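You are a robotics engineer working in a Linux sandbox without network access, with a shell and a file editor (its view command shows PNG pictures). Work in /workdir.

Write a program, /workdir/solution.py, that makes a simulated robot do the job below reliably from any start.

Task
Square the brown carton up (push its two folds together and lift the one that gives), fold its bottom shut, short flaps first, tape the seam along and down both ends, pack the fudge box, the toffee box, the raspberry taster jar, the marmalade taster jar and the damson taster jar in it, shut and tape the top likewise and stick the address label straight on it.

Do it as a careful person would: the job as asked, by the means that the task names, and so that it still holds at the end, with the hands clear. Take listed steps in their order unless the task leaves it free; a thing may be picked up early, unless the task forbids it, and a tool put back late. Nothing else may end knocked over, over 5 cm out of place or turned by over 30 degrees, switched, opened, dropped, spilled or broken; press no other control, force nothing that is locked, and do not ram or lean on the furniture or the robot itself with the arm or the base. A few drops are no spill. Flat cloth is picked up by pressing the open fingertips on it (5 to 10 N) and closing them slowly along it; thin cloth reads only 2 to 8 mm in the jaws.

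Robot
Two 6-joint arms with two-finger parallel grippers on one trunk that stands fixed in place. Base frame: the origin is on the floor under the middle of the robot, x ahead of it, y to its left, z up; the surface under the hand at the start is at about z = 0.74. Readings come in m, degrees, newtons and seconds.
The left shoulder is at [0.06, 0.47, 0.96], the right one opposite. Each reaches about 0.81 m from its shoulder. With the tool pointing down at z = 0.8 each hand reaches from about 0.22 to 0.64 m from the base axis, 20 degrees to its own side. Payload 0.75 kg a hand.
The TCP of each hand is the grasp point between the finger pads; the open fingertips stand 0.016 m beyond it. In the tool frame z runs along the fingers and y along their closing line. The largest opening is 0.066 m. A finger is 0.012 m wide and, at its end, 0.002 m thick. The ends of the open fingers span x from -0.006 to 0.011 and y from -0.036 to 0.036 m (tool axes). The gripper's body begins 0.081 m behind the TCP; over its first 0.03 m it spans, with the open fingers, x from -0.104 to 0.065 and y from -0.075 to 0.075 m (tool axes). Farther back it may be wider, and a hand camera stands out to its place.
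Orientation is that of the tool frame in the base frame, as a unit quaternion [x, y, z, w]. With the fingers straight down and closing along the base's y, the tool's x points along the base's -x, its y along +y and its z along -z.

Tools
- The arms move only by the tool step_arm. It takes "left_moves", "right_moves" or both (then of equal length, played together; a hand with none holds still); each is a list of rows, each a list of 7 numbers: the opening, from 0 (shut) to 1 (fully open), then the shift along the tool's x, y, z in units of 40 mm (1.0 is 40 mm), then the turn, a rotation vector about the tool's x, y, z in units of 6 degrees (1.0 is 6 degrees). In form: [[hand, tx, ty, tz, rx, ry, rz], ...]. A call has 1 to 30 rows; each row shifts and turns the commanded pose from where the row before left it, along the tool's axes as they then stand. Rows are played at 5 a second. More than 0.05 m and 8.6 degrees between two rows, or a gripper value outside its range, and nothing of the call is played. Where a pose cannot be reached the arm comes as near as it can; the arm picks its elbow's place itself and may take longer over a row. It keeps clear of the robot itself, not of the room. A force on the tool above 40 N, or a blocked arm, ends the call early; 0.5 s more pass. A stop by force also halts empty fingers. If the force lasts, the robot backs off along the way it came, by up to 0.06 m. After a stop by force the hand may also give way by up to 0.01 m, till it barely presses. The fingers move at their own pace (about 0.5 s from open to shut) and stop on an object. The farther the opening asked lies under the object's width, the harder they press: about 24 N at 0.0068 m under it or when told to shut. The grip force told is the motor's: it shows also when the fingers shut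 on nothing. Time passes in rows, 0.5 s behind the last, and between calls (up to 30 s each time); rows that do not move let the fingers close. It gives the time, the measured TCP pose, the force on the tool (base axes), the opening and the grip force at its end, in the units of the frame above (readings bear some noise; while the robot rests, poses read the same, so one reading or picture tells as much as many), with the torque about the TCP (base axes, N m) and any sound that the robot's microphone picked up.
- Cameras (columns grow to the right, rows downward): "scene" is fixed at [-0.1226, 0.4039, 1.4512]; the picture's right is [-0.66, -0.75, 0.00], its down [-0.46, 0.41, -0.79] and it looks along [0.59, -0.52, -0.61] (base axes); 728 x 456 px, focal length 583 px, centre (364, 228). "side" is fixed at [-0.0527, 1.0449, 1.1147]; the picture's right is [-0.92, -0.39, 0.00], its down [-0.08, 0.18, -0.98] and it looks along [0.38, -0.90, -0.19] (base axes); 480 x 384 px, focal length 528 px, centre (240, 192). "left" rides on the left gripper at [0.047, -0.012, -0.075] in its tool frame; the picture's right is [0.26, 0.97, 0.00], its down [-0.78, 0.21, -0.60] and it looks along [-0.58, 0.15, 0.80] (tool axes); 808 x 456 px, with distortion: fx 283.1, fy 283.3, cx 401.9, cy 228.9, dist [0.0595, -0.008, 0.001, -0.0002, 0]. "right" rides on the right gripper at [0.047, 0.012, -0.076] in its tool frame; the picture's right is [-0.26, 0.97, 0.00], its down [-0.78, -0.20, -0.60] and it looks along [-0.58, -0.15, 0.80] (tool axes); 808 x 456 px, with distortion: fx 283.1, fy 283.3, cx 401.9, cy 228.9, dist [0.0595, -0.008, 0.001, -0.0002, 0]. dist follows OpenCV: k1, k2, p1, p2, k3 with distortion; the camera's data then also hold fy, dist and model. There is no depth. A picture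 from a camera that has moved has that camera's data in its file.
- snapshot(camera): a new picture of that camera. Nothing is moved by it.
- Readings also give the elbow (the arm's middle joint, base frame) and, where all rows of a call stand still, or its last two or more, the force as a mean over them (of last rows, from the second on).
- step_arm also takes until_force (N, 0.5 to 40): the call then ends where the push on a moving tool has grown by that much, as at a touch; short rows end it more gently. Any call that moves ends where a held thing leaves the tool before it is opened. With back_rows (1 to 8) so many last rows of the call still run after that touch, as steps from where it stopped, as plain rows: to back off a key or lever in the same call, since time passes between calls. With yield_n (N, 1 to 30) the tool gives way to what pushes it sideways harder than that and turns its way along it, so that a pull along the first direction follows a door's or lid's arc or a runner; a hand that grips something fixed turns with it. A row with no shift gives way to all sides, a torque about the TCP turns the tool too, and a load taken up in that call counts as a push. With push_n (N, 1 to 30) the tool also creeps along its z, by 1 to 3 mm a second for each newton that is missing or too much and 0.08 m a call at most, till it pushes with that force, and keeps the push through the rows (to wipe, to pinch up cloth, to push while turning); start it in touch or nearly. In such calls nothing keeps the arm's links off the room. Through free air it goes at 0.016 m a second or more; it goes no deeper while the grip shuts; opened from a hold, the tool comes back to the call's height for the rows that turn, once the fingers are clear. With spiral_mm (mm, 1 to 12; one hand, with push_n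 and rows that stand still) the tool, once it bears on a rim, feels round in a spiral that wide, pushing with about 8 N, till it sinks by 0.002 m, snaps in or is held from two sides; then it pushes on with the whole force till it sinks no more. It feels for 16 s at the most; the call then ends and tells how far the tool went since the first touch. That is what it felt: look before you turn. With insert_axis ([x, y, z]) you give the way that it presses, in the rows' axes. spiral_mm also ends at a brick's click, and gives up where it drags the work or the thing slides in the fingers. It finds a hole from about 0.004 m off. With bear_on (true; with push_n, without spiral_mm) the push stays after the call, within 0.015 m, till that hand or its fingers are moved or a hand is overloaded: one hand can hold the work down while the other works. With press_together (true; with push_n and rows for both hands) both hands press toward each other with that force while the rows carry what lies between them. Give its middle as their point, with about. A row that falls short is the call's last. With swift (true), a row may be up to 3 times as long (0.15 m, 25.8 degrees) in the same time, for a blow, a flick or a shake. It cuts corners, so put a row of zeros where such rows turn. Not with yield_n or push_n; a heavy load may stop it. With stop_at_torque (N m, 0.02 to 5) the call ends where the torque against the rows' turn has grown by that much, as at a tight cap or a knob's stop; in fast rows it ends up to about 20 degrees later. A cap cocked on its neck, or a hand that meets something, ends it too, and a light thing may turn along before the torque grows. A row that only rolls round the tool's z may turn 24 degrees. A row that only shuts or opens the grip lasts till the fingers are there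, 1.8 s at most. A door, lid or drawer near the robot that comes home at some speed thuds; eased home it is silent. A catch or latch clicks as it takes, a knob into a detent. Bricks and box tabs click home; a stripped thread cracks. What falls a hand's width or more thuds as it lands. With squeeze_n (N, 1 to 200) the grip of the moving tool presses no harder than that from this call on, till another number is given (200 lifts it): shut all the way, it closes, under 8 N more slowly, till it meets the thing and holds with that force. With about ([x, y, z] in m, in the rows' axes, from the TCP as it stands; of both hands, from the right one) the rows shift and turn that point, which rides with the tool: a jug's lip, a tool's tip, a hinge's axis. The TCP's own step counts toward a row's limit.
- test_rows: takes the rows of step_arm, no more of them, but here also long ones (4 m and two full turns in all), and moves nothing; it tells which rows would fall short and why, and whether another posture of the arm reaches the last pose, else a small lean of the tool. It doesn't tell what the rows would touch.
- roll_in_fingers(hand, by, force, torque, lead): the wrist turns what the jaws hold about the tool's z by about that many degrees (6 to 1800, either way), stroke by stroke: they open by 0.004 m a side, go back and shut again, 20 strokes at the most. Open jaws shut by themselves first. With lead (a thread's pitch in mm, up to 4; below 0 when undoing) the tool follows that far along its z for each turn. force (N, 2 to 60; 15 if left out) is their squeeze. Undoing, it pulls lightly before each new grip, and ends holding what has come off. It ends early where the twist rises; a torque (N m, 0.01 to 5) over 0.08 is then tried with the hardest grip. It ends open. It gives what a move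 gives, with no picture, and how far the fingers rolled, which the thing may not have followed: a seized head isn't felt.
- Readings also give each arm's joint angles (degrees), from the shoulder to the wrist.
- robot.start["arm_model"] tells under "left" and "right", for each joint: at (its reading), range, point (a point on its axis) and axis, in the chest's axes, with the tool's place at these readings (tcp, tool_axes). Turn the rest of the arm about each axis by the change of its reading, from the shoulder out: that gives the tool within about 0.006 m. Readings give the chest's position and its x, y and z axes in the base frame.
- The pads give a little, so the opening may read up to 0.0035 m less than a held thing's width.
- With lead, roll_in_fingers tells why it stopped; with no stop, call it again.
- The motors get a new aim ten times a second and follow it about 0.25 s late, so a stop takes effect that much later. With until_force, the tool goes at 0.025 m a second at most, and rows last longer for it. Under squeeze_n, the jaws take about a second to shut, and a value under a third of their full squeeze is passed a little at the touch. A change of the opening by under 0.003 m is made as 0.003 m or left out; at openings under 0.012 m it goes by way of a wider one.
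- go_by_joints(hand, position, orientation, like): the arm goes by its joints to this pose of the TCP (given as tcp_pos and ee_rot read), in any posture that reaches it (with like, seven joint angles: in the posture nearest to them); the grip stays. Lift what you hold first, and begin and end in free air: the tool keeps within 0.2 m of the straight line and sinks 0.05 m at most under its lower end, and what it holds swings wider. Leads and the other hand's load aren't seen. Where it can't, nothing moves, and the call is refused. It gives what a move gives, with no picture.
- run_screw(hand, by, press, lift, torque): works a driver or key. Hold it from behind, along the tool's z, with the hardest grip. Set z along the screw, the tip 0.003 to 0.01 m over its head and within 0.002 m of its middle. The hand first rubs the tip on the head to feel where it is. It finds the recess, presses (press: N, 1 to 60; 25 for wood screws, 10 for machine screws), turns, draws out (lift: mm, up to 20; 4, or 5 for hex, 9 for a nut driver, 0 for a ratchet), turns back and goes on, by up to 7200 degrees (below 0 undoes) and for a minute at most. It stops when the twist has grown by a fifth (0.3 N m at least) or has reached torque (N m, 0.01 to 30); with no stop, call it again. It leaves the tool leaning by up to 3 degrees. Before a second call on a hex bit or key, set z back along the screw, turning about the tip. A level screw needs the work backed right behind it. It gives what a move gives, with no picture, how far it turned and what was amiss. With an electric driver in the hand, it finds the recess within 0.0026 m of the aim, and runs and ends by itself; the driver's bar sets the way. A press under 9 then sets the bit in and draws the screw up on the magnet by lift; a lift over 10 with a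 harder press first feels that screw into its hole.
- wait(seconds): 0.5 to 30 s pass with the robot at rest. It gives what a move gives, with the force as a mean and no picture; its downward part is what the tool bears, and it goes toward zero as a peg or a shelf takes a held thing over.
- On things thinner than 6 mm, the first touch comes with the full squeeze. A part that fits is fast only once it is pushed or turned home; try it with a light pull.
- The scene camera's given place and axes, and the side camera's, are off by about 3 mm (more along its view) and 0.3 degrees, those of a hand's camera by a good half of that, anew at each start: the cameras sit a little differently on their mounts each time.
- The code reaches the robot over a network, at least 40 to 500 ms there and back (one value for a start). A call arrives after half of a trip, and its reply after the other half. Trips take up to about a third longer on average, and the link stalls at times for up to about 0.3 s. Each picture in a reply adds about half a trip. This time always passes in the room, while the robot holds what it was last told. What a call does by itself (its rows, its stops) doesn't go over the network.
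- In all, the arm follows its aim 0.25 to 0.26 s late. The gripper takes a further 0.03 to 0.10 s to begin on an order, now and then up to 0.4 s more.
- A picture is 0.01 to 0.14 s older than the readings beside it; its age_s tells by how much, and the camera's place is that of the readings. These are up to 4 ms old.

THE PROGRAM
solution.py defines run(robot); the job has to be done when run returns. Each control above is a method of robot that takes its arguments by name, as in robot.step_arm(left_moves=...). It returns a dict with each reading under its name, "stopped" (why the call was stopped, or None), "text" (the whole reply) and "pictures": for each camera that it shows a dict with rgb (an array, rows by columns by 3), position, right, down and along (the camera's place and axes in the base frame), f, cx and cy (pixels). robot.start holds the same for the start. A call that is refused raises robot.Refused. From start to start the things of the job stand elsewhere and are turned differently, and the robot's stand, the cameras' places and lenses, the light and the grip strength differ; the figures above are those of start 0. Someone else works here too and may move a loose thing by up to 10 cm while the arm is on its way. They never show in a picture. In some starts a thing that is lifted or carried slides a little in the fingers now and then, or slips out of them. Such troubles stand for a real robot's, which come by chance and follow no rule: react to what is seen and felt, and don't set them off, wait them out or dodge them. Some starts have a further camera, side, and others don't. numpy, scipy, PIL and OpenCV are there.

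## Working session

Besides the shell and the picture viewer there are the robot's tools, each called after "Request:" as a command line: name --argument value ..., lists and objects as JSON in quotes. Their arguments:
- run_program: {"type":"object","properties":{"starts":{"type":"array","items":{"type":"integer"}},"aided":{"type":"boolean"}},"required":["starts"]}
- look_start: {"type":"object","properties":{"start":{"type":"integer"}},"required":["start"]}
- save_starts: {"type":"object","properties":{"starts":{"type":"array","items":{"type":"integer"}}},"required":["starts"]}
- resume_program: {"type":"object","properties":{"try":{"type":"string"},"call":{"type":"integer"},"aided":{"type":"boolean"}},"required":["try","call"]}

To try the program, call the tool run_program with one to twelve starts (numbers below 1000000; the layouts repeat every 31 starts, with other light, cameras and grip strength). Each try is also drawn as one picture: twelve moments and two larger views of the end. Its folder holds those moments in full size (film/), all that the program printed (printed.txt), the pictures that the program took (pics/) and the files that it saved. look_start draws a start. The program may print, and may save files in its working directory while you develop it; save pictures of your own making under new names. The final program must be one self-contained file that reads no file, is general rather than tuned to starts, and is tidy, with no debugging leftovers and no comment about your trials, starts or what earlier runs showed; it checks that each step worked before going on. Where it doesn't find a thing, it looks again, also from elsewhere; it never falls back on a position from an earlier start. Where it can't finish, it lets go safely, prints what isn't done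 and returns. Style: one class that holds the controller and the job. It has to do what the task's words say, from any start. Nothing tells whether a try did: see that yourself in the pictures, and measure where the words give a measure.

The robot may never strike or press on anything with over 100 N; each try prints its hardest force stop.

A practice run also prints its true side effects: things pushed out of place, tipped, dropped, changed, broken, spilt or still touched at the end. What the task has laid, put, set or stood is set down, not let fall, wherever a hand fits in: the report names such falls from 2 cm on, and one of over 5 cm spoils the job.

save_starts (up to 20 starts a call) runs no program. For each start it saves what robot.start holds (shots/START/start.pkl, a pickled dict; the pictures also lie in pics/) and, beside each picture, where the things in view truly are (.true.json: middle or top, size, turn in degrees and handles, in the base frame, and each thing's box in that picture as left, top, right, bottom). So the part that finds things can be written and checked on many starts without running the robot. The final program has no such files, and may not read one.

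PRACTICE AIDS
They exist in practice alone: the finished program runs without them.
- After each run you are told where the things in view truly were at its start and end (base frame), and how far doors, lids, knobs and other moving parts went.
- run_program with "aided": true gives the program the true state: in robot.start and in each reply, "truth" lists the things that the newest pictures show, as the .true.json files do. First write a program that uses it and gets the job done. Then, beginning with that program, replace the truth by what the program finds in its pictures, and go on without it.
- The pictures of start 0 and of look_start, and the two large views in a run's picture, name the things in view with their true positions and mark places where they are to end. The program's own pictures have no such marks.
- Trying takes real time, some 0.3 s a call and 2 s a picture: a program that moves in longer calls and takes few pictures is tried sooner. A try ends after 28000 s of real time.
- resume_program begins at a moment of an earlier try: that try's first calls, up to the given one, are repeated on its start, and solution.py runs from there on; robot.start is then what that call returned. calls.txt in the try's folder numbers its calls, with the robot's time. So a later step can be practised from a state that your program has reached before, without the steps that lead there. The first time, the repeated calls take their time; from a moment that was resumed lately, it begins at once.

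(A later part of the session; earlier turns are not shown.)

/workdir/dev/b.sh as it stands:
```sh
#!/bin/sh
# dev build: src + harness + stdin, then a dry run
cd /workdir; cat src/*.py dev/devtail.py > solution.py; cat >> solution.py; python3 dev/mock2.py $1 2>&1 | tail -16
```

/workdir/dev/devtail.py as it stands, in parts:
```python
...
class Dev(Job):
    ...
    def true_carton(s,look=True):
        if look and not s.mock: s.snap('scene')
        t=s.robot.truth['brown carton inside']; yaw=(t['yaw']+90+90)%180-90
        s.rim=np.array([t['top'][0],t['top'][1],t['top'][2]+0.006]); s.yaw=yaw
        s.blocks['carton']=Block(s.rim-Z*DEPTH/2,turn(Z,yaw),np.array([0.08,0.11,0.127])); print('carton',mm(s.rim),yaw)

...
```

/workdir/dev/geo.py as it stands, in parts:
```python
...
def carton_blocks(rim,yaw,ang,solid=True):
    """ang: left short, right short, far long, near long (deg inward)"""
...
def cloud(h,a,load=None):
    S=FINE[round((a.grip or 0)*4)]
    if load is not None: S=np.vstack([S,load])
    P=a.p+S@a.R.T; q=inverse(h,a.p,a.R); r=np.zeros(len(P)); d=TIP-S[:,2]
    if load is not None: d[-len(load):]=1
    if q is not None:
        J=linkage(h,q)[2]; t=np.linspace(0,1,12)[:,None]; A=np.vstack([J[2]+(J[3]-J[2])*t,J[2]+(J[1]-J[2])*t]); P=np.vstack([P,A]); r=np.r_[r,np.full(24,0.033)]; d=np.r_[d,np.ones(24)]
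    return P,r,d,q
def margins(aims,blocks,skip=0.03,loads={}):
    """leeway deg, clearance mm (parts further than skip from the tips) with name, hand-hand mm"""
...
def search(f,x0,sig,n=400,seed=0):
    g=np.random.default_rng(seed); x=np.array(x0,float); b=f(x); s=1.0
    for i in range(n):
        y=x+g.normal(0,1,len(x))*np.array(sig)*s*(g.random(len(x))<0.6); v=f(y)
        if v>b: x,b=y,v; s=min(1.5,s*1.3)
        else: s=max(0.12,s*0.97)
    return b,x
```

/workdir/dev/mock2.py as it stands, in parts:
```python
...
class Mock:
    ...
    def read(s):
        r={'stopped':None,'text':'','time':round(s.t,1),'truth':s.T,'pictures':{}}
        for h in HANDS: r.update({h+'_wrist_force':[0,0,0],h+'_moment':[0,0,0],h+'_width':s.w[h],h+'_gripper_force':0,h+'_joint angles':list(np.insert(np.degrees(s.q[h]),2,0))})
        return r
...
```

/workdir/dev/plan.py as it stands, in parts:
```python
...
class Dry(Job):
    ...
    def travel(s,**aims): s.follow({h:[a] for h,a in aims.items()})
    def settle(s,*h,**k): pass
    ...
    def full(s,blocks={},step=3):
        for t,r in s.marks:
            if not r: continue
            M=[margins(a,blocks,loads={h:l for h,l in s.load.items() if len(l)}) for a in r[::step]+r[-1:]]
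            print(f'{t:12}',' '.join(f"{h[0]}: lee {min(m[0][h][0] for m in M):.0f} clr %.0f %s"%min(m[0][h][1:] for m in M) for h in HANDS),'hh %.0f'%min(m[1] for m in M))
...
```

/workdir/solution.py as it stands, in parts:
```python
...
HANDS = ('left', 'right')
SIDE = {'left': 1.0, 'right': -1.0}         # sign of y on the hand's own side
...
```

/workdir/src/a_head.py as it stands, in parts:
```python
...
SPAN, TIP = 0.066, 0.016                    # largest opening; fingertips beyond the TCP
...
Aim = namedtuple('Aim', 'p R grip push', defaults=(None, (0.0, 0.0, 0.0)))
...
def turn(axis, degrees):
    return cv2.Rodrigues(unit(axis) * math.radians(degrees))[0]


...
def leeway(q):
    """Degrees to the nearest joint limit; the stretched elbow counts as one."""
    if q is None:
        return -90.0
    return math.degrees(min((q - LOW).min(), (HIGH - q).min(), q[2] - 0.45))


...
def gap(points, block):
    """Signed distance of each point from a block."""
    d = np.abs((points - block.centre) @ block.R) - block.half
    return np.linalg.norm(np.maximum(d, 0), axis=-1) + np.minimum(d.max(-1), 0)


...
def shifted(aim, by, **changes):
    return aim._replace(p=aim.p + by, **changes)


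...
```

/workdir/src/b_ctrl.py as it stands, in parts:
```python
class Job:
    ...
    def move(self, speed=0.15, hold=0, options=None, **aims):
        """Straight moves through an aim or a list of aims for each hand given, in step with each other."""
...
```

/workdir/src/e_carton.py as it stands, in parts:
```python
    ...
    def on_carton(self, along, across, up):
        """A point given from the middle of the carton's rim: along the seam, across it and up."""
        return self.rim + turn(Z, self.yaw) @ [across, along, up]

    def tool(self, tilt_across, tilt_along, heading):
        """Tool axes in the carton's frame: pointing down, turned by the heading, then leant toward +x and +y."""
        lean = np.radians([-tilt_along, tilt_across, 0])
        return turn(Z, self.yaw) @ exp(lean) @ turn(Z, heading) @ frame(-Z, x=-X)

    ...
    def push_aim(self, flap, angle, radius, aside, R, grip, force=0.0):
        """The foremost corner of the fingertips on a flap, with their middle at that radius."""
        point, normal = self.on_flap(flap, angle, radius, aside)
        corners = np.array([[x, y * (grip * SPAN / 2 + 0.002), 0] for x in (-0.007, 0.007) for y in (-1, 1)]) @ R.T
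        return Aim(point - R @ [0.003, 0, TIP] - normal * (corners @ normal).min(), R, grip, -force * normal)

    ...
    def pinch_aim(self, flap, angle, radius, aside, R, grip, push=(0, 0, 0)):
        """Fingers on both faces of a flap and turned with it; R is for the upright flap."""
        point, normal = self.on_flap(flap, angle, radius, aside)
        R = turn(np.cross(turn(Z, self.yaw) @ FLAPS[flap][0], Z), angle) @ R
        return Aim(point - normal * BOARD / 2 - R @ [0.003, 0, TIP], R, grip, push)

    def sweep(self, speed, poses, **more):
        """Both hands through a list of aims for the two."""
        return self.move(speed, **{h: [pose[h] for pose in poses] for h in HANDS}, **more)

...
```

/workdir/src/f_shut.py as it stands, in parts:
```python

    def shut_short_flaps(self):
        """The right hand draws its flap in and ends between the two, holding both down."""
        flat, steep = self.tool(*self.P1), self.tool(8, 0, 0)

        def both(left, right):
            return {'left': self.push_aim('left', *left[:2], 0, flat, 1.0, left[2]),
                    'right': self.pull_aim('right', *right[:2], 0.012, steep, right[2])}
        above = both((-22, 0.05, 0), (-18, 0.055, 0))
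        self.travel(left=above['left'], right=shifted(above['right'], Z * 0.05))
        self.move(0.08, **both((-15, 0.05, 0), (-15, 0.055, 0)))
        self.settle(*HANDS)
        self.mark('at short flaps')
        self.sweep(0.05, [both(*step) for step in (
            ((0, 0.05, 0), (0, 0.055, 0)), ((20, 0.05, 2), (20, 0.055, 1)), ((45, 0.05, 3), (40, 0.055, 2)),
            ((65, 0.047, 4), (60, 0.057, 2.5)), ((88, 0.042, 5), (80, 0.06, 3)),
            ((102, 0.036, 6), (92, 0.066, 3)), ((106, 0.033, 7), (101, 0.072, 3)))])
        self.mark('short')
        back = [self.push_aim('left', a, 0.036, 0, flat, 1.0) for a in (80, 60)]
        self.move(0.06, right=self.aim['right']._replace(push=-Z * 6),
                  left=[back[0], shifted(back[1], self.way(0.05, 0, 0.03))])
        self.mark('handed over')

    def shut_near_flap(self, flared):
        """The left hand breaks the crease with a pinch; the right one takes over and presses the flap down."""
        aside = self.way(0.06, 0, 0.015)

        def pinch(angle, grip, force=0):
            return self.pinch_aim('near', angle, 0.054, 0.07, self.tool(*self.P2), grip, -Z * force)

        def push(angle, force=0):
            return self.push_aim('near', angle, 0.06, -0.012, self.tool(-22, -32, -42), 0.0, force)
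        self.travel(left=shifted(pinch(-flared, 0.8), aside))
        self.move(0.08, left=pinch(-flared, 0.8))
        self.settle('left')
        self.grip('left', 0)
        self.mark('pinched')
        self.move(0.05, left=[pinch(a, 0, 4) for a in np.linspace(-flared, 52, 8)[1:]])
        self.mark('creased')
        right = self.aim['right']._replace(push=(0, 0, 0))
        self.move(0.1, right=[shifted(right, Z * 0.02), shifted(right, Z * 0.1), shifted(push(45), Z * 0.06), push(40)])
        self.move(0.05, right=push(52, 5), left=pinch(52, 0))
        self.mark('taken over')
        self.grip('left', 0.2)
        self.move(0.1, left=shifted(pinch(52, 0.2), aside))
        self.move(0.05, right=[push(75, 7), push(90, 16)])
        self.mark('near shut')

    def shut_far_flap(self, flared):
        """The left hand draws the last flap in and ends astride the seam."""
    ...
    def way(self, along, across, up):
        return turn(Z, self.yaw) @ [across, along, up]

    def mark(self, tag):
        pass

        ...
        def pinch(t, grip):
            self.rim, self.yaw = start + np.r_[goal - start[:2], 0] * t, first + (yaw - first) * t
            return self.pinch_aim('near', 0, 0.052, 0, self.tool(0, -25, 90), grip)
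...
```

Request:
resume_program --try "023_start0" --call 69 --aided true

```text
start 0: the program ran to its end; ended at 219 s after 48 calls; force stops 0; side effects: jam carton front top is still touched; jam carton left bottom is still touched; jam carton right bottom is still touched; jam carton front bottom is still touched; picture: runs/037_start0/film.png
truly, at the start (base frame, m): brown carton middle [0.42, -0.065, 0.742], turned -90.0 degrees; fudge box middle [0.609, -0.219, 0.754], turned -16.0 degrees; brown carton inside top [0.375, -0.065, 0.818], turned -90.0 degrees; toffee box middle [0.613, -0.3, 0.757], turned 19.0 degrees; raspberry taster jar middle [0.332, 0.106, 0.761], turned 81.0 degrees; marmalade taster jar middle [0.483, 0.091, 0.761], turned -70.0 degrees; damson taster jar middle [0.345, 0.172, 0.761], turned -23.0 degrees; address label middle [0.63, 0.07, 0.815], turned -90.0 degrees; brown carton back bottom flap middle [0.331, -0.215, 0.751], turned to 0.0 degrees (shut 90.0, open 0.0); brown carton back wall middle [0.42, -0.215, 0.751], turned to 178.0 degrees (shut 90.0, open 0.0); brown carton left bottom flap middle [0.335, -0.035, 0.748], turned to 0.0 degrees (shut 90.0, open 0.0); brown carton back top flap middle [0.509, -0.215, 0.751], turned to 0.0 degrees (shut 90.0, open 0.0); brown carton front bottom flap middle [0.331, -0.065, 0.742], turned to 0.0 degrees (shut 90.0, open 0.0); brown carton left wall middle [0.42, -0.035, 0.748], turned to 2.0 degrees (shut 90.0, open 0.0); brown carton front top flap middle [0.509, -0.065, 0.742], turned to 0.0 degrees (shut 90.0, open 0.0); brown carton left top flap middle [0.505, -0.035, 0.748], turned to 0.0 degrees (shut 90.0, open 0.0)
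truly, at the end (base frame, m): brown carton middle [0.235, -0.072, 0.879], turned -55.0 degrees; fudge box middle [0.609, -0.219, 0.754], turned -16.0 degrees; brown carton inside top [0.299, -0.034, 0.927], turned -55.0 degrees; toffee box middle [0.613, -0.3, 0.757], turned 19.0 degrees; raspberry taster jar middle [0.366, 0.44, 0.761], turned 137.0 degrees; marmalade taster jar middle [0.438, 0.443, 0.761], turned -34.0 degrees; damson taster jar middle [0.298, 0.44, 0.761], turned 16.0 degrees; address label middle [0.63, 0.07, 0.815], turned -90.0 degrees; brown carton right bottom flap middle [0.342, -0.092, 0.91], turned to 104.4 degrees (shut 90.0, open 0.0); brown carton back wall middle [0.364, 0.011, 0.886], turned to 92.3 degrees (shut 90.0, open 0.0); brown carton left bottom flap middle [0.26, 0.02, 0.931], turned to 101.3 degrees (shut 90.0, open 0.0); brown carton right wall middle [0.36, -0.117, 0.868], turned to 87.7 degrees (shut 90.0, open 0.0); brown carton back bottom flap middle [0.368, -0.002, 0.974], turned to -1.3 degrees (shut 90.0, open 0.0); brown carton front bottom flap middle [0.233, -0.087, 0.966], turned to -8.7 degrees (shut 90.0, open 0.0); brown carton left wall middle [0.239, 0.056, 0.897], turned to 87.7 degrees (shut 90.0, open 0.0); brown carton front top flap middle [0.233, -0.058, 0.791], turned to 2.7 degrees (shut 90.0, open 0.0)
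truly, parts that move: brown carton back bottom flap turns from 90 (shut) to 0 (open) degrees: 0 at the start, -6.7 to 0 on the way, -1.3 at the end; brown carton back wall turns from 90 (shut) to 0 (open) degrees: 178 at the start, 45 to 178 on the way, 92.3 at the end; brown carton left bottom flap turns from 90 (shut) to 0 (open) degrees: 0 at the start, 0 to 119.5 on the way, 101.3 at the end; brown carton back top flap turns from 90 (shut) to 0 (open) degrees: 0 at the start, 0 to 9.5 on the way, 1.9 at the end; brown carton front bottom flap turns from 90 (shut) to 0 (open) degrees: 0 at the start, -16.3 to 12.2 on the way, -8.7 at the end; brown carton left wall turns from 90 (shut) to 0 (open) degrees: 2 at the start, 2 to 135 on the way, 87.7 at the end; brown carton front top flap turns from 90 (shut) to 0 (open) degrees: 0 at the start, -1 to 3 on the way, 2.7 at the end; brown carton left top flap turns from 90 (shut) to 0 (open) degrees: 0 at the start, 0 to 0 on the way, -0 at the end
carton [368,2,917] 1.0
shifted l[369,147,866] b[1,1,-3] F[1,0,-4] r[310,-157,1020] b[-1,0,0] F[2,1,-6] w39.6 | fb=-0.4 w=89.7 w=89.7 c[311,-158,866] y-40 t90
CK shifted call 83 t 148.9
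carton [361,-99,917] 50.0
at short flaps l[265,-20,961] b[1,1,0] F[0,-1,-4] r[439,-144,967] b[0,-1,-2] F[17,16,4] | fb=-0.4 w=89.7 w=89.7 c[311,-158,866] y-40 t90
short l[309,-49,902] b[-1,-5,13] F[4,-7,2] r[378,-94,907] b[-7,6,-5] F[3,0,8] | fb=-0.4 lb=120 w=90.1 rb=100 w=90.1 c[303,-153,866] y-39 t90
handed over l[266,-18,963] b[0,-1,5] F[4,-11,-4] r[373,-91,900] b[-2,3,2] F[0,-3,4] | bt=0.7 fb=-0.4 lb=62 w=90.0 rb=106 w=90.0 c[301,-152,866] y-39 t90
CK handed_over call 94 t 170.2
pinched l[256,-113,967] b[1,1,1] F[1,-11,0] w2.6 r[373,-91,899] b[-2,3,3] F[0,-2,4] | bt=0.7 fb=0.9 lb=62 w=90.9 rb=107 w=90.9 c[301,-150,866] y-40 t90
creased l[264,-91,967] b[20,10,-17] F[-6,-3,19] w16.3 r[373,-90,899] b[-1,2,3] F[2,0,3] | bt=9.5 fb=12 lb=63 w=92.7 rb=107 w=92.6 c[298,-135,866] y-48 t90
taken over l[273,-87,968] b[10,6,-18] F[-4,3,13] w16.6 r[362,-129,977] b[-10,-2,-18] F[-1,-4,12] | fb=12 lb=64 w=92.7 rb=107 w=92.7 c[306,-131,866] y-48 t91
near shut l[241,-41,973] b[-3,-1,-8] F[4,-7,-4] w17.4 r[363,-132,913] b[1,14,9] F[2,2,19] | fb=12 ft=-1.0 lb=65 w=92.5 rb=118 w=92.5 c[264,-92,873] y-53 t92
   ! 112 206.8 stopped in row 6 (left hand): the held thing left the tool; the commanded pose is now the measured one
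at far l[350,-22,974] b[5,6,1] F[-8,9,-1] r[350,-124,908] b[1,-2,-2] F[-1,0,2] | bb=-6.7 fb=0.7 lb=71 w=92.5 rb=106 w=92.5 c[259,-70,890] y-60 t91
shut l[311,-51,887] b[7,-12,34] F[0,4,6] r[355,-183,975] b[1,1,1] F[2,1,-6] | bb=-1.3 fb=-8.7 ft=2.7 lb=101 w=87.7 rb=104 w=87.7 c[235,-72,879] y-55 t87
CK shut call 117 t 218.5
```

```bash
cd /workdir; cat > /tmp/p.py <<'EOF'
exec(open('/workdir/dev/plan.py').read())
from math import tan,radians
def ev(x,rim=0.917,show=False):
    tx,phi,hd,s,c,D=x; j=Dry([0.36,-0.10,rim],50); R=j.tool(tx,-phi,hd)
    a=Aim(j.on_carton(s/1000,c/1000,-D/1000)-R@[0.003,0,TIP],R,1.0); P,r,d,q=cloud('right',a); P=P[r==0]
    L=(P-j.rim)@turn(Z,50); low=L[L[:,2]<-0.002]
    if len(low)==0: return -99
    ml,mr=low[:,1].max()*1000-29,-low[:,1].min()*1000-29
    near=min(gap(P,carton_blocks(j.rim,50,(90,90,0,t))['near']).min() for t in (0,10,20,30,38,45))*1000
    far=gap(P,carton_blocks(j.rim,50,(90,90,0,0))['far']).min()*1000
    l=j.push_aim('left',100,0.035,0,j.tool(0,50,-90),1.0); hh=margins({'left':l,'right':a},{})[1]
    l=j.pinch_aim('near',42,0.054,0.07,j.tool(0,70,90),0); h2=margins({'left':l,'right':a},{})[1]
    if show: print(np.round(x),'ml %.0f mr %.0f near %.0f far %.0f hh %.0f %.0f lee %.0f'%(ml,mr,near,far,hh,h2,leeway(q)))
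    return min(ml,mr,near+9,far+11,hh+4,h2+4,leeway(q)+5)
ev([8,0,0,0,12,17],show=True)
for x0 in ([8,10,0,5,12,19],[0,10,180,5,0,19],[8,25,0,12,8,15]):
    b,x=search(ev,x0,[4,5,8,3,4,3],250); ev(x,show=True)
EOF
python3 /tmp/p.py
```

```text
[ 8  0  0  0 12 17] ml 13 mr 13 near 12 far 8 hh 16 27 lee 30
[11.  9. -2.  8.  8. 18.] ml 16 mr 16 near 8 far 6 hh 15 31 lee 28
[ 13.  26. 186.   7.  11.  20.] ml 10 mr 36 near 2 far -1 hh 27 44 lee 5
[ 8. 17. -7. 11. 10. 13.] ml 16 mr 16 near 7 far 5 hh 19 38 lee 29
```

```bash
cd /workdir; python3 - <<'EOF'
s=open('src/f_shut.py').read()
a=s.index("        self.sweep(0.05, [both(*step)"); b=s.index("        self.mark('handed over')")
s=s[:a]+'''        self.sweep(0.05, [both(*step) for step in (
            ((0, 0.05, 0), (0, 0.055, 0)), ((20, 0.05, 2), (20, 0.055, 1)), ((45, 0.05, 3), (40, 0.055, 2)),
            ((65, 0.05, 3), (60, 0.055, 2.5)), ((88, 0.05, 4), (85, 0.055, 3)))])
        self.mark('short')
        self.move(0.05, left=self.push_aim('left', 108, 0.036, 0, flat, 1.0, 5))
        self.mark('short2')
        R = self.tool(10, -10, 0)
        hold = Aim(self.on_carton(0.007, 0.01, -0.018) - R @ [0.003, 0, TIP], R, 1.0, -Z * 4)
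        self.move(0.05, right=[shifted(hold, self.way(0, 0, 0.008), push=-Z * 2), hold])
        self.mark('short3')
        back = [self.push_aim('left', a, 0.036, 0, flat, 1.0) for a in (80, 60)]
        self.move(0.06, right=hold._replace(push=-Z * 6), left=[back[0], shifted(back[1], self.way(0.05, 0, 0.03))])
'''+s[b:]
s=s.replace("np.linspace(-flared, 52, 8)[1:]","np.linspace(-flared, 48, 8)[1:]").replace("pinch(52,","pinch(48,").replace("push(45), Z * 0.06), push(40)","push(42), Z * 0.06), push(36)").replace("push(52, 5)","push(48, 5)")
open('src/f_shut.py','w').write(s)
EOF
cat > /tmp/x.py <<'EOF'
def run(robot):
    j=Dev(robot,ck='037_start0/shifted'); j.keep=('shut','handed over')
    j.true_carton(False)
    j.shut_short_flaps(); j.shut_near_flap(0); j.shut_far_flap(0)
EOF
cat /tmp/x.py | dev/b.sh 0
```

```text
mock ok 71 s
```

Request:
resume_program --try "037_start0" --call 83 --aided true

```text
start 0: the program ran to its end; ended at 219 s after 36 calls; force stops 1, the hardest at 44 N; side effects: jam carton left bottom is still touched; jam carton front bottom is still touched; picture: runs/038_start0/film.png
truly, at the start (base frame, m): brown carton middle [0.42, -0.065, 0.742], turned -90.0 degrees; fudge box middle [0.609, -0.219, 0.754], turned -16.0 degrees; brown carton inside top [0.375, -0.065, 0.818], turned -90.0 degrees; toffee box middle [0.613, -0.3, 0.757], turned 19.0 degrees; raspberry taster jar middle [0.332, 0.106, 0.761], turned 81.0 degrees; marmalade taster jar middle [0.483, 0.091, 0.761], turned -70.0 degrees; damson taster jar middle [0.345, 0.172, 0.761], turned -23.0 degrees; address label middle [0.63, 0.07, 0.815], turned -90.0 degrees; brown carton back bottom flap middle [0.331, -0.215, 0.751], turned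 to 0.0 degrees (shut 90.0, open 0.0); brown carton back wall middle [0.42, -0.215, 0.751], turned to 178.0 degrees (shut 90.0, open 0.0); brown carton left bottom flap middle [0.335, -0.035, 0.748], turned to 0.0 degrees (shut 90.0, open 0.0); brown carton back top flap middle [0.509, -0.215, 0.751], turned to 0.0 degrees (shut 90.0, open 0.0); brown carton front bottom flap middle [0.331, -0.065, 0.742], turned to 0.0 degrees (shut 90.0, open 0.0); brown carton left wall middle [0.42, -0.035, 0.748], turned to 2.0 degrees (shut 90.0, open 0.0); brown carton front top flap middle [0.509, -0.065, 0.742], turned to 0.0 degrees (shut 90.0, open 0.0); brown carton left top flap middle [0.505, -0.035, 0.748], turned to 0.0 degrees (shut 90.0, open 0.0)
truly, at the end (base frame, m): brown carton middle [0.258, -0.089, 0.864], turned -40.0 degrees; fudge box middle [0.609, -0.219, 0.754], turned -16.0 degrees; brown carton inside top [0.303, -0.036, 0.919], turned -40.0 degrees; toffee box middle [0.613, -0.3, 0.757], turned 19.0 degrees; raspberry taster jar middle [0.366, 0.44, 0.761], turned 137.0 degrees; marmalade taster jar middle [0.438, 0.443, 0.761], turned -34.0 degrees; damson taster jar middle [0.298, 0.44, 0.761], turned 16.0 degrees; address label middle [0.63, 0.07, 0.815], turned -90.0 degrees; brown carton front bottom flap middle [0.251, -0.098, 0.952], turned to 0.1 degrees (shut 90.0, open 0.0); brown carton right bottom flap middle [0.358, -0.083, 0.933], turned to 71.5 degrees (shut 90.0, open 0.0); brown carton left bottom flap middle [0.249, 0.007, 0.933], turned to 71.6 degrees (shut 90.0, open 0.0); brown carton back bottom flap middle [0.35, 0.015, 0.973], turned to 0.9 degrees (shut 90.0, open 0.0); brown carton back wall middle [0.359, 0.025,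 0.885], turned to 91.3 degrees (shut 90.0, open 0.0); brown carton right wall middle [0.39, -0.101, 0.875], turned to 88.7 degrees (shut 90.0, open 0.0); brown carton left wall middle [0.227, 0.037, 0.875], turned to 88.7 degrees (shut 90.0, open 0.0); brown carton front top flap middle [0.268, -0.077, 0.777], turned to 5.9 degrees (shut 90.0, open 0.0)
truly, parts that move: brown carton back bottom flap turns from 90 (shut) to 0 (open) degrees: 0 at the start, -3 to 0.9 on the way, 0.9 at the end; brown carton back wall turns from 90 (shut) to 0 (open) degrees: 178 at the start, 87 to 178 on the way, 91.3 at the end; brown carton left bottom flap turns from 90 (shut) to 0 (open) degrees: 0 at the start, 0 to 115.4 on the way, 71.6 at the end; brown carton back top flap turns from 90 (shut) to 0 (open) degrees: 0 at the start, 0 to 7.1 on the way, 7.1 at the end; brown carton front bottom flap turns from 90 (shut) to 0 (open) degrees: 0 at the start, -2 to 12.2 on the way, 0.1 at the end; brown carton left wall turns from 90 (shut) to 0 (open) degrees: 2 at the start, 2 to 93 on the way, 88.7 at the end; brown carton front top flap turns from 90 (shut) to 0 (open) degrees: 0 at the start, -7.7 to 5.9 on the way, 5.9 at the end; brown carton left top flap turns from 90 (shut) to 0 (open) degrees: 0 at the start, 0 to 1.5 on the way, 1.5 at the end
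carton [361,-99,917] 50.0
at short flaps l[265,-19,960] b[0,0,1] F[0,-1,-6] r[439,-145,964] b[0,0,1] F[19,16,3] | fb=-0.4 w=89.7 w=89.7 c[311,-158,866] y-40 t90
short l[322,-63,921] b[-2,-2,4] F[-2,7,6] r[390,-104,923] b[-6,6,-2] F[3,0,8] | fb=-0.4 lb=93 w=89.7 rb=82 w=89.7 c[312,-162,866] y-39 t90
short2 l[312,-54,907] b[-2,-3,7] F[4,-10,2] r[385,-100,922] b[-1,2,-1] F[-1,-4,4] | fb=-0.4 lb=115 w=89.7 rb=83 w=89.7 c[308,-158,866] y-39 t90
short3 l[310,-53,905] b[1,-3,8] F[4,-8,1] r[369,-90,899] b[-5,5,-1] F[1,1,7] | fb=-0.4 lb=109 w=91.8 rb=115 w=91.8 c[295,-150,866] y-39 t90
handed over l[267,-18,964] b[-1,-1,5] F[4,-12,-4] r[367,-89,894] b[-4,4,4] F[3,1,5] | bt=0.4 fb=-0.4 lb=61 w=91.8 rb=118 w=91.8 c[295,-150,866] y-39 t90
CK handed_over call 96 t 170.2
pinched l[256,-113,968] b[1,1,0] F[2,-6,0] w2.6 r[367,-89,892] b[-3,4,7] F[0,0,4] | fb=0.5 lb=61 w=92.7 rb=120 w=92.7 c[296,-146,866] y-41 t90
creased l[274,-89,969] b[8,6,-16] F[-3,-2,18] w13.7 r[365,-87,892] b[-1,3,7] F[0,-1,2] | bb=-0.5 fb=12 ft=-0.5 lb=62 w=92.9 rb=120 w=92.9 c[305,-129,866] y-47 t90
taken over l[288,-81,968] b[-6,-2,-15] F[0,5,13] w13.7 r[359,-133,991] b[-9,-1,-28] F[-14,-18,25] | bb=-0.6 fb=12 ft=-5.9 lb=63 w=93.0 rb=119 w=92.9 c[317,-122,866] y-45 t91
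   ! 110 201.3 left hand out of reach, approached as far as the arm can: row 1 (row 1: the arm can't take that pose from this posture; short by 0.0 m and 4.0 degrees)
   ! 112 204.1 stops so far: 1, the hardest at 44 N stopped in row 4 (right hand): the force on the tool passed its limit at 44 N (the readings are from after the stop); the commanded pose is now the measured one
near shut l[260,-34,965] b[0,0,0] F[0,-1,-2] w17.0 r[345,-103,993] b[0,0,0] F[6,6,4] | bb=-0.6 fb=8.4 ft=-1.2 lb=62 lt=0.6 w=91.6 rb=83 w=91.6 c[308,-87,866] y-46 t90
   ! 114 206.6 stops so far: 1, the hardest at 44 N stopped in row 5 (left hand): the held thing left the tool; the commanded pose is now the measured one
   ! 115 212.5 stops so far: 1, the hardest at 44 N
at far l[354,-20,983] b[1,5,-8] F[-1,-1,14] r[348,-105,1003] b[-3,1,-1] F[1,-1,1] | bb=-3.0 bt=7.1 fb=-0.6 lb=72 lt=1.5 w=87.2 rb=72 w=87.2 c[294,-77,896] y-39 t89
   ! 117 216.4 stops so far: 1, the hardest at 44 N
   ! 118 218.3 stops so far: 1, the hardest at 44 N
shut l[299,-64,912] b[18,2,10] F[-5,7,18] r[350,-161,1072] b[0,1,1] F[2,3,-6] | bb=0.9 ft=5.7 lb=72 w=88.7 rb=72 w=88.7 c[258,-89,864] y-40 t82
CK shut call 119 t 218.3
```

```bash
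cd /workdir
sed -n '/^def run/,$p' runs/026_start0/solution.py; cat runs/026_start0/printed.txt | cut -c1-220 | tail -14
```

```text
def run(robot):
    j=Dev(robot,ck='024_start0/yawed'); j.true_carton(False)
    def A(a,f=0): return {h:shifted(j.flap_aim(h,True,a,f),-turn(Z,j.yaw)@X*0.012) for h in HANDS}
    j.move(0.05,**A(-20)); j.settle(*HANDS); j.show(-20,'scene')
    for a in (-6,0,6,12,20,30,45,60,80,100):
        j.move(0.04,**A(a)); j.show(a,'scene',*(('right','left') if a in (0,20) else ()))
    j.save('short')
    for a in (110,120,130,140,150):
        j.move(0.04,**A(a,5)); j.show(a,'scene')
    for a in (130,110,90,70):
        j.move(0.04,**A(a)); j.show(a,'scene')
45 l[292,25,952] b[3,1,0] F[-6,13,2] r[408,-101,956] b[-17,15,-4] F[15,3,1] | lb=39 w=88.1 rb=23 w=88.0 c[285,-85,866] y-47 t90
60 l[298,17,944] b[3,1,-1] F[-6,13,1] r[401,-91,949] b[-16,13,-6] F[15,4,2] | lb=55 w=88.0 rb=42 w=88.0 c[285,-85,866] y-47 t90
80 l[303,11,928] b[3,2,-1] F[-6,12,2] r[393,-83,934] b[-13,10,-7] F[7,1,0] | lb=77 w=88.0 rb=68 w=88.0 c[285,-85,866] y-47 t90
100 l[307,8,918] b[0,3,-8] F[-4,11,7] r[391,-79,919] b[-12,7,-9] F[7,1,8] | fb=-5.8 lb=92 w=88.0 rb=88 w=88.0 c[285,-85,866] y-47 t90
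CK short call 106 t 166.8
110 l[301,13,895] b[5,-1,7] F[-3,8,2] r[387,-81,902] b[-7,8,-1] F[3,1,10] | fb=-6.4 lb=120 w=90.2 rb=112 w=90.2 c[283,-86,866] y-48 t90
120 l[297,15,887] b[7,-1,6] F[-2,9,2] r[389,-83,894] b[-7,8,-1] F[2,2,9] | fb=-6.6 lb=130 w=90.1 rb=123 w=90.1 c[282,-87,866] y-48 t90
130 l[295,19,880] b[6,-1,5] F[-3,6,3] r[391,-86,887] b[-6,8,-1] F[1,2,8] | fb=-6.1 lb=139 w=90.1 rb=133 w=90.1 c[282,-88,866] y-48 t90
140 l[294,21,877] b[3,1,1] F[8,-17,6] r[393,-88,879] b[-5,6,-1] F[-1,2,8] | fb=-4.0 lb=142 w=91.0 rb=143 w=91.0 c[280,-88,866] y-49 t90
150 l[295,25,878] b[-1,2,-5] F[12,-21,6] r[393,-86,880] b[0,-1,-7] F[-4,6,12] | fb=-4.2 lb=142 w=91.3 rb=143 w=91.4 c[280,-85,866] y-49 t90
130 l[302,17,886] b[-1,1,0] F[-4,12,0] r[386,-77,889] b[-1,-1,-4] F[1,2,-5] | fb=-2.1 lb=128 w=90.7 rb=125 w=90.7 c[279,-86,866] y-49 t90
110 l[309,13,899] b[-2,-1,3] F[6,-14,-2] r[381,-71,904] b[-1,-2,-3] F[1,2,-7] | fb=-1.5 lb=112 w=90.8 rb=106 w=90.8 c[279,-86,866] y-49 t90
90 l[309,13,916] b[-2,-1,3] F[6,-14,-1] r[380,-72,921] b[-1,0,-2] F[1,2,-6] | fb=-1.5 lb=94 w=90.8 rb=86 w=90.8 c[278,-86,866] y-49 t90
70 l[305,15,930] b[-1,0,5] F[4,-13,-1] r[384,-76,941] b[-1,1,-5] F[1,0,-7] | fb=-1.5 lb=82 w=90.8 rb=81 w=90.8 c[278,-86,866] y-49 t90
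```

```bash
cd /workdir; grep -n -A14 "def flap_aim" runs/026_start0/solution.py; cat > /tmp/p.py <<'EOF'
exec(open('/workdir/dev/plan.py').read())
ANG=(-20,0,45,90,115,135)
def poses(j,h,x,grip,r):
    t0,t1,t2,tx,hd=x[:5]; s=SIDE[h]
    return [j.push_aim(h,a,r,x[5]/1000,j.tool(tx,s*np.interp(a,[0,90,135],[t0,t1,t2]),hd),grip) for a in ANG]
def ev(x,h,grip,r,show=False):
    o=[]
    for rim,fl in ((0.917,0),(0.841,-40)):
        j=Dry([0.36,-0.10,rim],50)
        for a,p in zip(ANG,poses(j,h,x,grip,r)):
            B=carton_blocks(j.rim,50,(a,a,fl,fl),solid=False); m=margins({h:p},B,skip=0.02)[0][h]
            P=cloud(h,p)[0]; mid=(SIDE[h]*((P-j.rim)@turn(Z,50))[:,1]).min()*1000
            o.append((m[0],m[1]+(6 if m[2] in('ls','rs','lsw','rsw') else 0),mid,m[2]))
    if show: print(h,grip,r,np.round(x),[(round(a),round(b),round(c),d) for a,b,c,d in o[:6]],min(v[0] for v in o[6:]).__round__(),min(v[1] for v in o[6:]).__round__())
    return min(min(v[0]-3,v[1],v[2]) for v in o)
for h in HANDS:
  for grip in (0.0,1.0):
    for hd in (-90,0,90,180):
        b,x=search(lambda x:ev(x,h,grip,0.042),[50,35,20,0,hd,0],[6,6,5,6,15,3],45)
        if b>0: ev(x,h,grip,0.042,True)
EOF
time python3 /tmp/p.py
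```

```text
392:    def flap_aim(self, hand, short, angle, force=0.0, radius=0.05):
393-        """Fingertips on the outside of a flap that is folded in by the angle."""
394-        out, half = self.outward(hand, short)
395-        along, normal = Z * cos(angle) - out * sin(angle), out * cos(angle) + Z * sin(angle)
396-        point = self.rim + out * half + along * radius + normal * BOARD
397-        if short:
398-            lean = np.interp(angle, [0, 90, 125], [45 - 9 * (hand == 'left'), 25, 13])
399-            R = turn(Z, self.yaw) @ turn(Y, -15) @ frame([0, -SIDE[hand] * sin(lean), -cos(lean)], x=-X)
400-            point += turn(Z, self.yaw) @ X * 0.012 - Z * 0.004 + normal * 0.0015
401-            return Aim(point - R @ [0.003, 0, TIP], R, 0.0, -force * normal)
402-        lean = {'left': 35, 'right': 45}[hand]
403-        R = frame(-out * sin(lean) - Z * cos(lean), x=-SIDE[hand] * out)
404-        edge = 0.003 + 0.007 * SIDE[hand] * np.interp(angle + lean, [80, 100], [1, -1])
405-        return Aim(point - R @ [edge, 0, TIP], R, 1.0, -force * normal)
406-
left 0.0 0.042 [  51.   39.   39.   -2. -107.    5.] [(25, 7, 124, 'ls'), (25, 16, 108, 'ls'), (27, 27, 73, 'ls'), (30, 16, 44, 'ls'), (28, 7, 43, 'ls'), (27, 5, 48, 'lsw')] 19 5
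left 0.0 0.042 [32. 36. 15. -5.  4.  2.] [(26, 7, 110, 'ls'), (29, 8, 96, 'ls'), (30, 24, 67, 'ls'), (26, 8, 56, 'near'), (31, 12, 34, 'ls'), (26, 7, 22, 'ls')] 16 7
left 0.0 0.042 [ 32.  41.  18.   5. 115.  -3.] [(31, 4, 117, 'ls'), (33, 9, 103, 'ls'), (28, 26, 73, 'ls'), (20, 14, 58, 'ls'), (33, 9, 44, 'ls'), (31, 4, 30, 'ls')] 11 4
left 0.0 0.042 [ 52.  38.  17.  -0. 189.   1.] [(23, 7, 123, 'ls'), (23, 15, 108, 'ls'), (25, 27, 76, 'ls'), (30, 16, 56, 'ls'), (33, 11, 33, 'ls'), (28, 6, 20, 'ls')] 18 6
left 1.0 0.042 [  55.   41.   52.    2. -129.    5.] [(21, 12, 128, 'ls'), (20, 21, 108, 'ls'), (20, 10, 60, 'far'), (25, 6, 42, 'far'), (18, 6, 36, 'lsw'), (15, 6, 37, 'lsw')] 13 6
left 1.0 0.042 [26. 28. 17. -4. -2.  5.] [(36, 8, 124, 'ls'), (39, 10, 108, 'ls'), (39, 26, 54, 'ls'), (35, 22, 32, 'ls'), (29, 14, 18, 'ls'), (24, 6, 6, 'ls')] 20 6
left 1.0 0.042 [34. 32. 17. -5. 90.  1.] [(39, 5, 123, 'ls'), (40, 12, 108, 'ls'), (36, 16, 74, 'near'), (35, 8, 56, 'near'), (27, 2, 40, 'near'), (23, 2, 32, 'near')] 22 5
left 1.0 0.042 [ 38.  36.  23.  -4. 142.   2.] [(34, 8, 126, 'ls'), (36, 15, 108, 'ls'), (37, 19, 56, 'near'), (37, 11, 37, 'near'), (33, 9, 26, 'ls'), (28, 7, 18, 'ls')] 23 7
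right 0.0 0.042 [ 20.  27.  40.  -5. -76.  -1.] [(36, 5, 8, 'rs'), (37, 5, 8, 'rs'), (38, 23, 8, 'rs'), (37, 5, 8, 'near'), (34, 7, 8, 'rs'), (30, 4, 8, 'rs')] 23 4
right 0.0 0.042 [48. 35. 27. -3.  0.  0.] [(19, 6, 8, 'rs'), (21, 14, 8, 'rs'), (29, 26, 8, 'rs'), (33, 9, 8, 'near'), (33, 9, 8, 'rs'), (33, 6, 8, 'rsw')] 18 6
right 0.0 0.042 [43. 48. 30.  2. 59.  1.] [(15, 6, 8, 'rs'), (17, 12, 8, 'rs'), (22, 27, 8, 'rs'), (25, 12, 8, 'rs'), (28, 5, 8, 'rs'), (29, 5, 8, 'rsw')] 17 5
right 0.0 0.042 [ 51.  32.  15.   0. 186.   0.] [(15, 7, 8, 'rs'), (17, 15, 8, 'rs'), (22, 27, 8, 'rs'), (21, 18, 8, 'rs'), (17, 12, 8, 'rs'), (14, 7, 8, 'rs')] 16 7
right 1.0 0.042 [ 33.  33.  22.  -4. -90.   0.] [(29, 4, 8, 'rs'), (30, 12, 8, 'rs'), (34, 15, 8, 'near'), (35, 9, 8, 'near'), (36, 2, 8, 'near'), (36, 6, 8, 'rs')] 26 4
right 1.0 0.042 [ 39.  42.  23.   5. -31.   2.] [(10, 7, 8, 'rs'), (11, 16, 8, 'rs'), (20, 26, 8, 'rs'), (23, 16, 8, 'rs'), (29, 8, 8, 'rs'), (31, 7, 8, 'rs')] 12 7
right 1.0 0.042 [58. 50. 39. -4. 94.  3.] [(15, 12, 8, 'rs'), (17, 19, 8, 'rs'), (24, 16, 8, 'near'), (28, 14, 8, 'rs'), (30, 7, 8, 'rs'), (30, 6, 8, 'rs')] 13 6
right 1.0 0.042 [ 49.  36.  28.   0. 215.  -2.] [(13, 13, 8, 'rs'), (14, 22, 8, 'rs'), (25, 27, 8, 'rs'), (31, 18, 8, 'rs'), (34, 7, 8, 'rs'), (35, 6, 8, 'rsw')] 13 6
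real	0m14.011s
user	0m14.097s
sys	0m0.048s
```

```bash
cd /workdir; cat > /tmp/p.py <<'EOF'
exec(open('/workdir/dev/plan.py').read())
ANG=(-20,0,45,70,90,115,135)
for T,r,g in (((50,48,38),0.042,1.0),((50,52,42),0.042,1.0),((50,50,40),0.038,1.0),((50,50,40),0.042,0.7)):
  for rim,fl in ((0.917,0),(0.841,-40)):
    j=Dry([0.36,-0.10,rim],50); o=[]
    for a in ANG:
        A={h:j.push_aim(h,a,r,0,j.tool(0,SIDE[h]*np.interp(a,[0,90,135],T),-90*SIDE[h]),g) for h in HANDS}
        m,hh=margins(A,carton_blocks(j.rim,50,(a,a,fl,fl),solid=False),skip=0.02)
        o.append('%d/%d %d%s/%d%s %d'%(m['left'][0],m['right'][0],m['left'][1],m['left'][2],m['right'][1],m['right'][2],hh))
    print(T,r,g,rim,' | '.join(o))
EOF
python3 /tmp/p.py
```

```text
(50, 48, 38) 0.042 1.0 0.917 23/14 3ls/3rs 99 | 23/16 10ls/10rs 99 | 22/22 18far/18near 99 | 21/25 15ls/15rs 99 | 20/27 9ls/9rs 99 | 22/28 1far/1far 99 | 25/28 0far/0near 95
(50, 48, 38) 0.042 1.0 0.841 18/15 3ls/3rs 99 | 18/18 10ls/10rs 99 | 16/21 20ls/20rs 99 | 15/21 15ls/15rs 99 | 15/20 9ls/9rs 99 | 15/21 2ls/2rs 99 | 16/21 0ls/0rs 95
(50, 52, 42) 0.042 1.0 0.917 23/14 3ls/3rs 99 | 23/16 10ls/10rs 99 | 21/21 18far/18near 99 | 19/23 14ls/14rs 99 | 18/25 7ls/7rs 99 | 19/26 0ls/0rs 99 | 21/27 0far/0near 99
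(50, 52, 42) 0.042 1.0 0.841 18/15 3ls/3rs 99 | 18/18 10ls/10rs 99 | 16/20 20ls/20rs 99 | 16/19 14ls/14rs 99 | 16/18 7ls/7rs 99 | 14/19 0ls/0rs 99 | 14/20 0lsw/0rsw 99
(50, 50, 40) 0.038 1.0 0.917 22/15 3ls/3rs 99 | 22/16 10ls/10rs 99 | 21/22 18far/18near 99 | 20/24 15ls/15rs 99 | 19/25 8ls/8rs 99 | 21/27 1ls/1rs 99 | 23/27 -1lsw/-1rsw 99
(50, 50, 40) 0.038 1.0 0.841 18/15 3ls/3rs 99 | 18/17 10ls/10rs 99 | 16/20 20ls/20rs 99 | 16/20 15ls/15rs 99 | 15/19 8ls/8rs 99 | 14/20 1ls/1rs 99 | 15/21 -1lsw/-1rsw 99
(50, 50, 40) 0.042 0.7 0.917 23/14 3ls/3rs 99 | 23/16 10ls/10rs 99 | 21/22 20ls/20rs 99 | 20/24 15ls/15rs 99 | 19/26 8ls/8rs 99 | 21/27 1ls/1rs 99 | 23/27 0far/0near 99
(50, 50, 40) 0.042 0.7 0.841 18/15 3ls/3rs 99 | 18/18 10ls/10rs 99 | 16/20 20ls/20rs 99 | 15/20 15ls/15rs 99 | 15/19 8ls/8rs 99 | 14/20 1ls/1rs 99 | 15/21 0lsw/0rsw 99
```

```bash
cd /workdir; python3 - <<'EOF'
s=open('src/f_shut.py').read()
a=s.index("    def shut_short_flaps"); b=s.index("        self.mark('handed over')")
s=s[:a]+'''    def shut_short_flaps(self):
        """Both are bent well past level; then the right hand's open fingers hold the two down."""
        def both(angle, force=0.0):
            lean = np.interp(angle, [0, 90, 135], [42, 32, 17])
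            return {h: self.push_aim(h, angle, 0.046, 0, self.tool(-3, SIDE[h] * lean, 0), 0.0, force) for h in HANDS}
        self.travel(**both(-25))
        self.move(0.08, **both(-12))
        self.settle(*HANDS)
        self.mark('at short flaps')
        self.sweep(0.05, [both(0), *[both(angle, 5) for angle in range(15, 91, 15)]])
        self.mark('short')
        self.sweep(0.05, [both(angle, 5) for angle in range(105, 136, 15)], hold=2)
        self.mark('short2')
        self.sweep(0.08, [both(110, 2), both(85), both(60)])
        self.mark('short3')
        R = self.tool(10, -10, 0)
        hold = Aim(self.on_carton(0.007, 0.01, -0.018) - R @ [0.003, 0, TIP], R, 1.0)
        self.move(left=shifted(self.aim['left'], self.way(0.07, 0, 0.03)), right=shifted(hold, Z * 0.05))
        self.settle('right')
        self.move(0.05, right=[hold._replace(push=-Z * 2), hold._replace(push=-Z * 6)])
'''+s[b:]
open('src/f_shut.py','w').write(s)
EOF
cat /tmp/x.py | dev/b.sh 0; cat > /tmp/p.py <<'EOF'
exec(open('/workdir/dev/plan.py').read())
for rim,fl in ((0.917,0),(0.841,45)):
    j=Dry([0.36,-0.10,rim],50); j.shut_short_flaps(); j.full({k:v for k,v in carton_blocks(j.rim,50,(0,0,-fl,-fl)).items() if k in('far','near')})
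EOF
python3 /tmp/p.py
```

```text
mock ok 76 s

at short flaps l: lee 15 clr 61 near r: lee 22 clr 61 near hh 99
short        l: lee 19 clr 8 near r: lee 23 clr 8 near hh 89
short2       l: lee 27 clr -0 far r: lee 35 clr -0 far hh 48
short3       l: lee 29 clr 3 far r: lee 34 clr 3 far hh 55
handed over  l: lee 27 clr 39 near r: lee 24 clr 6 far hh 70
at short flaps l: lee -1 clr 64 stand r: lee 21 clr 95 near hh 99
short        l: lee 4 clr 50 far r: lee 24 clr 50 far hh 89
short2       l: lee 22 clr 31 far r: lee 29 clr 31 far hh 48
short3       l: lee 24 clr 36 far r: lee 29 clr 36 far hh 55
handed over  l: lee 17 clr 74 stand r: lee 23 clr 8 far hh 70
```

```bash
cd /workdir; sed -i 's/\[42, 32, 17\]/[35, 32, 19]/; s/self.tool(-3, SIDE/self.tool(-5, SIDE/' src/f_shut.py; python3 /tmp/p.py; cat /tmp/x.py | dev/b.sh 0
```

```text
at short flaps l: lee 26 clr 57 near r: lee 28 clr 57 near hh 99
short        l: lee 29 clr 5 near r: lee 29 clr 5 near hh 88
short2       l: lee 27 clr 2 far r: lee 36 clr 2 far hh 55
short3       l: lee 29 clr 3 near r: lee 36 clr 3 near hh 61
handed over  l: lee 29 clr 36 near r: lee 24 clr 6 far hh 66
at short flaps l: lee 15 clr 74 stand r: lee 26 clr 94 near hh 99
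short        l: lee 19 clr 51 near r: lee 28 clr 51 near hh 88
short2       l: lee 22 clr 34 near r: lee 30 clr 34 near hh 55
short3       l: lee 24 clr 38 near r: lee 30 clr 38 near hh 61
handed over  l: lee 20 clr 75 near r: lee 23 clr 8 far hh 66
mock ok 77 s
```

Request:
resume_program --try "037_start0" --call 83 --aided true

```text
start 0: the program crashed; ended at 183 s after 18 calls; force stops 1, the hardest at 42 N; side effects: jam carton is still touched; jam carton right is still touched; jam carton left is still touched; jam carton left bottom is still touched; picture: runs/039_start0/film.png
truly, at the start (base frame, m): brown carton middle [0.42, -0.065, 0.742], turned -90.0 degrees; fudge box middle [0.609, -0.219, 0.754], turned -16.0 degrees; brown carton inside top [0.375, -0.065, 0.818], turned -90.0 degrees; toffee box middle [0.613, -0.3, 0.757], turned 19.0 degrees; raspberry taster jar middle [0.332, 0.106, 0.761], turned 81.0 degrees; marmalade taster jar middle [0.483, 0.091, 0.761], turned -70.0 degrees; damson taster jar middle [0.345, 0.172, 0.761], turned -23.0 degrees; address label middle [0.63, 0.07, 0.815], turned -90.0 degrees; brown carton back bottom flap middle [0.331, -0.215, 0.751], turned to 0.0 degrees (shut 90.0, open 0.0); brown carton back wall middle [0.42, -0.215, 0.751], turned to 178.0 degrees (shut 90.0, open 0.0); brown carton left bottom flap middle [0.335, -0.035, 0.748], turned to 0.0 degrees (shut 90.0, open 0.0); brown carton back top flap middle [0.509, -0.215, 0.751], turned to 0.0 degrees (shut 90.0, open 0.0); brown carton front bottom flap middle [0.331, -0.065, 0.742], turned to 0.0 degrees (shut 90.0, open 0.0); brown carton left wall middle [0.42, -0.035, 0.748], turned to 2.0 degrees (shut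 90.0, open 0.0); brown carton front top flap middle [0.509, -0.065, 0.742], turned to 0.0 degrees (shut 90.0, open 0.0); brown carton left top flap middle [0.505, -0.035, 0.748], turned to 0.0 degrees (shut 90.0, open 0.0)
truly, at the end (base frame, m): fudge box middle [0.609, -0.219, 0.754], turned -16.0 degrees; brown carton inside top [0.275, -0.053, 0.911], turned -7.0 degrees; toffee box middle [0.613, -0.3, 0.757], turned 19.0 degrees; raspberry taster jar middle [0.366, 0.44, 0.761], turned 137.0 degrees; marmalade taster jar middle [0.438, 0.443, 0.761], turned -34.0 degrees; damson taster jar middle [0.298, 0.44, 0.761], turned 16.0 degrees; address label middle [0.63, 0.07, 0.815], turned -90.0 degrees; brown carton left bottom flap middle [0.208, -0.043, 0.939], turned to -8.4 degrees (shut 90.0, open 0.0); brown carton right wall middle [0.43, -0.11, 0.917], turned to 46.8 degrees (shut 90.0, open 0.0); brown carton right bottom flap middle [0.416, -0.073, 0.992], turned to 0.7 degrees (shut 90.0, open 0.0); brown carton front bottom flap middle [0.252, -0.103, 0.98], turned to -0.4 degrees (shut 90.0, open 0.0); brown carton left wall middle [0.226, -0.082, 0.866], turned to 46.8 degrees (shut 90.0, open 0.0); brown carton right top flap middle [0.445, -0.146, 0.842], turned to -1.4 degrees (shut 90.0, open 0.0); brown carton back wall middle [0.389, -0.051, 0.881], turned to 133.2 degrees (shut 90.0, open 0.0); brown carton back bottom flap middle [0.374, -0.014, 0.96], turned to 0.0 degrees (shut 90.0, open 0.0); brown carton back top flap middle [0.403, -0.09, 0.802], turned to 1.4 degrees (shut 90.0, open 0.0)
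truly, parts that move: brown carton back bottom flap turns from 90 (shut) to 0 (open) degrees: 0 at the start, 0 to 0 on the way, 0 at the end; brown carton back wall turns from 90 (shut) to 0 (open) degrees: 178 at the start, 90.3 to 178 on the way, 133.2 at the end; brown carton left bottom flap turns from 90 (shut) to 0 (open) degrees: 0 at the start, -23.6 to 1.2 on the way, -8.4 at the end; brown carton back top flap turns from 90 (shut) to 0 (open) degrees: 0 at the start, 0 to 1.4 on the way, 1.4 at the end; brown carton front bottom flap turns from 90 (shut) to 0 (open) degrees: 0 at the start, -0.4 to 0 on the way, -0.4 at the end; brown carton left wall turns from 90 (shut) to 0 (open) degrees: 2 at the start, 2 to 89.7 on the way, 46.8 at the end; brown carton front top flap turns from 90 (shut) to 0 (open) degrees: 0 at the start, 0 to 0 on the way, 0 at the end; brown carton left top flap turns from 90 (shut) to 0 (open) degrees: 0 at the start, -1.4 to 5 on the way, 4.9 at the end
[323,-200,885] y-26 t94
   ! 93 171.3 stops so far: 2 stopped in row 10 (right hand): the arm was blocked; the commanded pose is now the measured one
short2 l[280,-81,945] b[0,0,0] F[4,-14,5] w2.6 r[474,-202,923] b[0,0,0] F[-6,-3,-2] | fb=-0.4 lb=-23 lt=-1.4 w=70.4 w=70.4 c[329,-203,876] y-27 t92
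   ! 95 173.6 stops so far: 3 stopped in row 7 (right hand): the arm was blocked; the commanded pose is now the measured one
short3 l[282,-80,944] b[0,0,0] F[0,0,0] w2.6 r[475,-202,920] b[0,0,0] F[-1,0,2] | fb=-0.4 lb=-24 lt=-1.4 w=70.7 w=70.7 c[330,-203,875] y-28 t92
   ! 97 175.8 stops so far: 3
   ! 98 177.0 stops so far: 4 stopped in row 2 (right hand): the arm was blocked; the commanded pose is now the measured one
   ! 99 179.7 stops so far: 5, the hardest at 42 N stopped in row 10 (right hand): the force on the tool passed its limit at 42 N (the readings are from after the stop); the commanded pose is now the measured one
handed over l[192,-44,943] b[0,0,0] F[0,3,0] w4.8 r[430,-121,935] b[0,0,0] F[-2,-3,-1] | fb=-0.4 lb=-10 lt=4.9 w=65.9 rb=0.7 w=65.9 c[269,-152,902] y-5 t107
CK handed_over call 100 t 179.7
   ! 101 183.3 stops so far: 6, the hardest at 42 N stopped in row 14 (left hand): the arm was blocked; the commanded pose is now the measured one
Traceback (most recent call last):
  File "solution.py", line 685, in run
    j.shut_short_flaps(); j.shut_near_flap(0); j.shut_far_flap(0)
                          ~~~~~~~~~~~~~~~~^^^
  File "solution.py", line 485, in shut_near_flap
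    self.move(0.08, left=pinch(-flared, 0.8))
    ~~~~~~~~~^^^^^^^^^^^^^^^^^^^^^^^^^^^^^^^^
  File "solution.py", line 260, in move
    return self.follow({h: p + p[-1:] * hold for h, p in paths.items()}, **(options or {}))
           ~~~~~~~~~~~^^^^^^^^^^^^^^^^^^^^^^^^^^^^^^^^^^^^^^^^^^^^^^^^^^^^^^^^^^^^^^^^^^^^^
  File "solution.py", line 225, in follow
    rows = {h: self.rows(h, path + path[-1:] * (count - len(path))) for h, path in paths.items()}
               ~~~~~~~~~^^^^^^^^^^^^^^^^^^^^^^^^^^^^^^^^^^^^^^^^^^^
  File "solution.py", line 211, in rows
    q = self.solve(hand, aim)
  File "solution.py", line 204, in solve
    raise RuntimeError(f'the {hand} hand cannot reach {np.round(aim.p, 3)}')
RuntimeError: the left hand cannot reach [ 0.226 -0.062  0.963]
```

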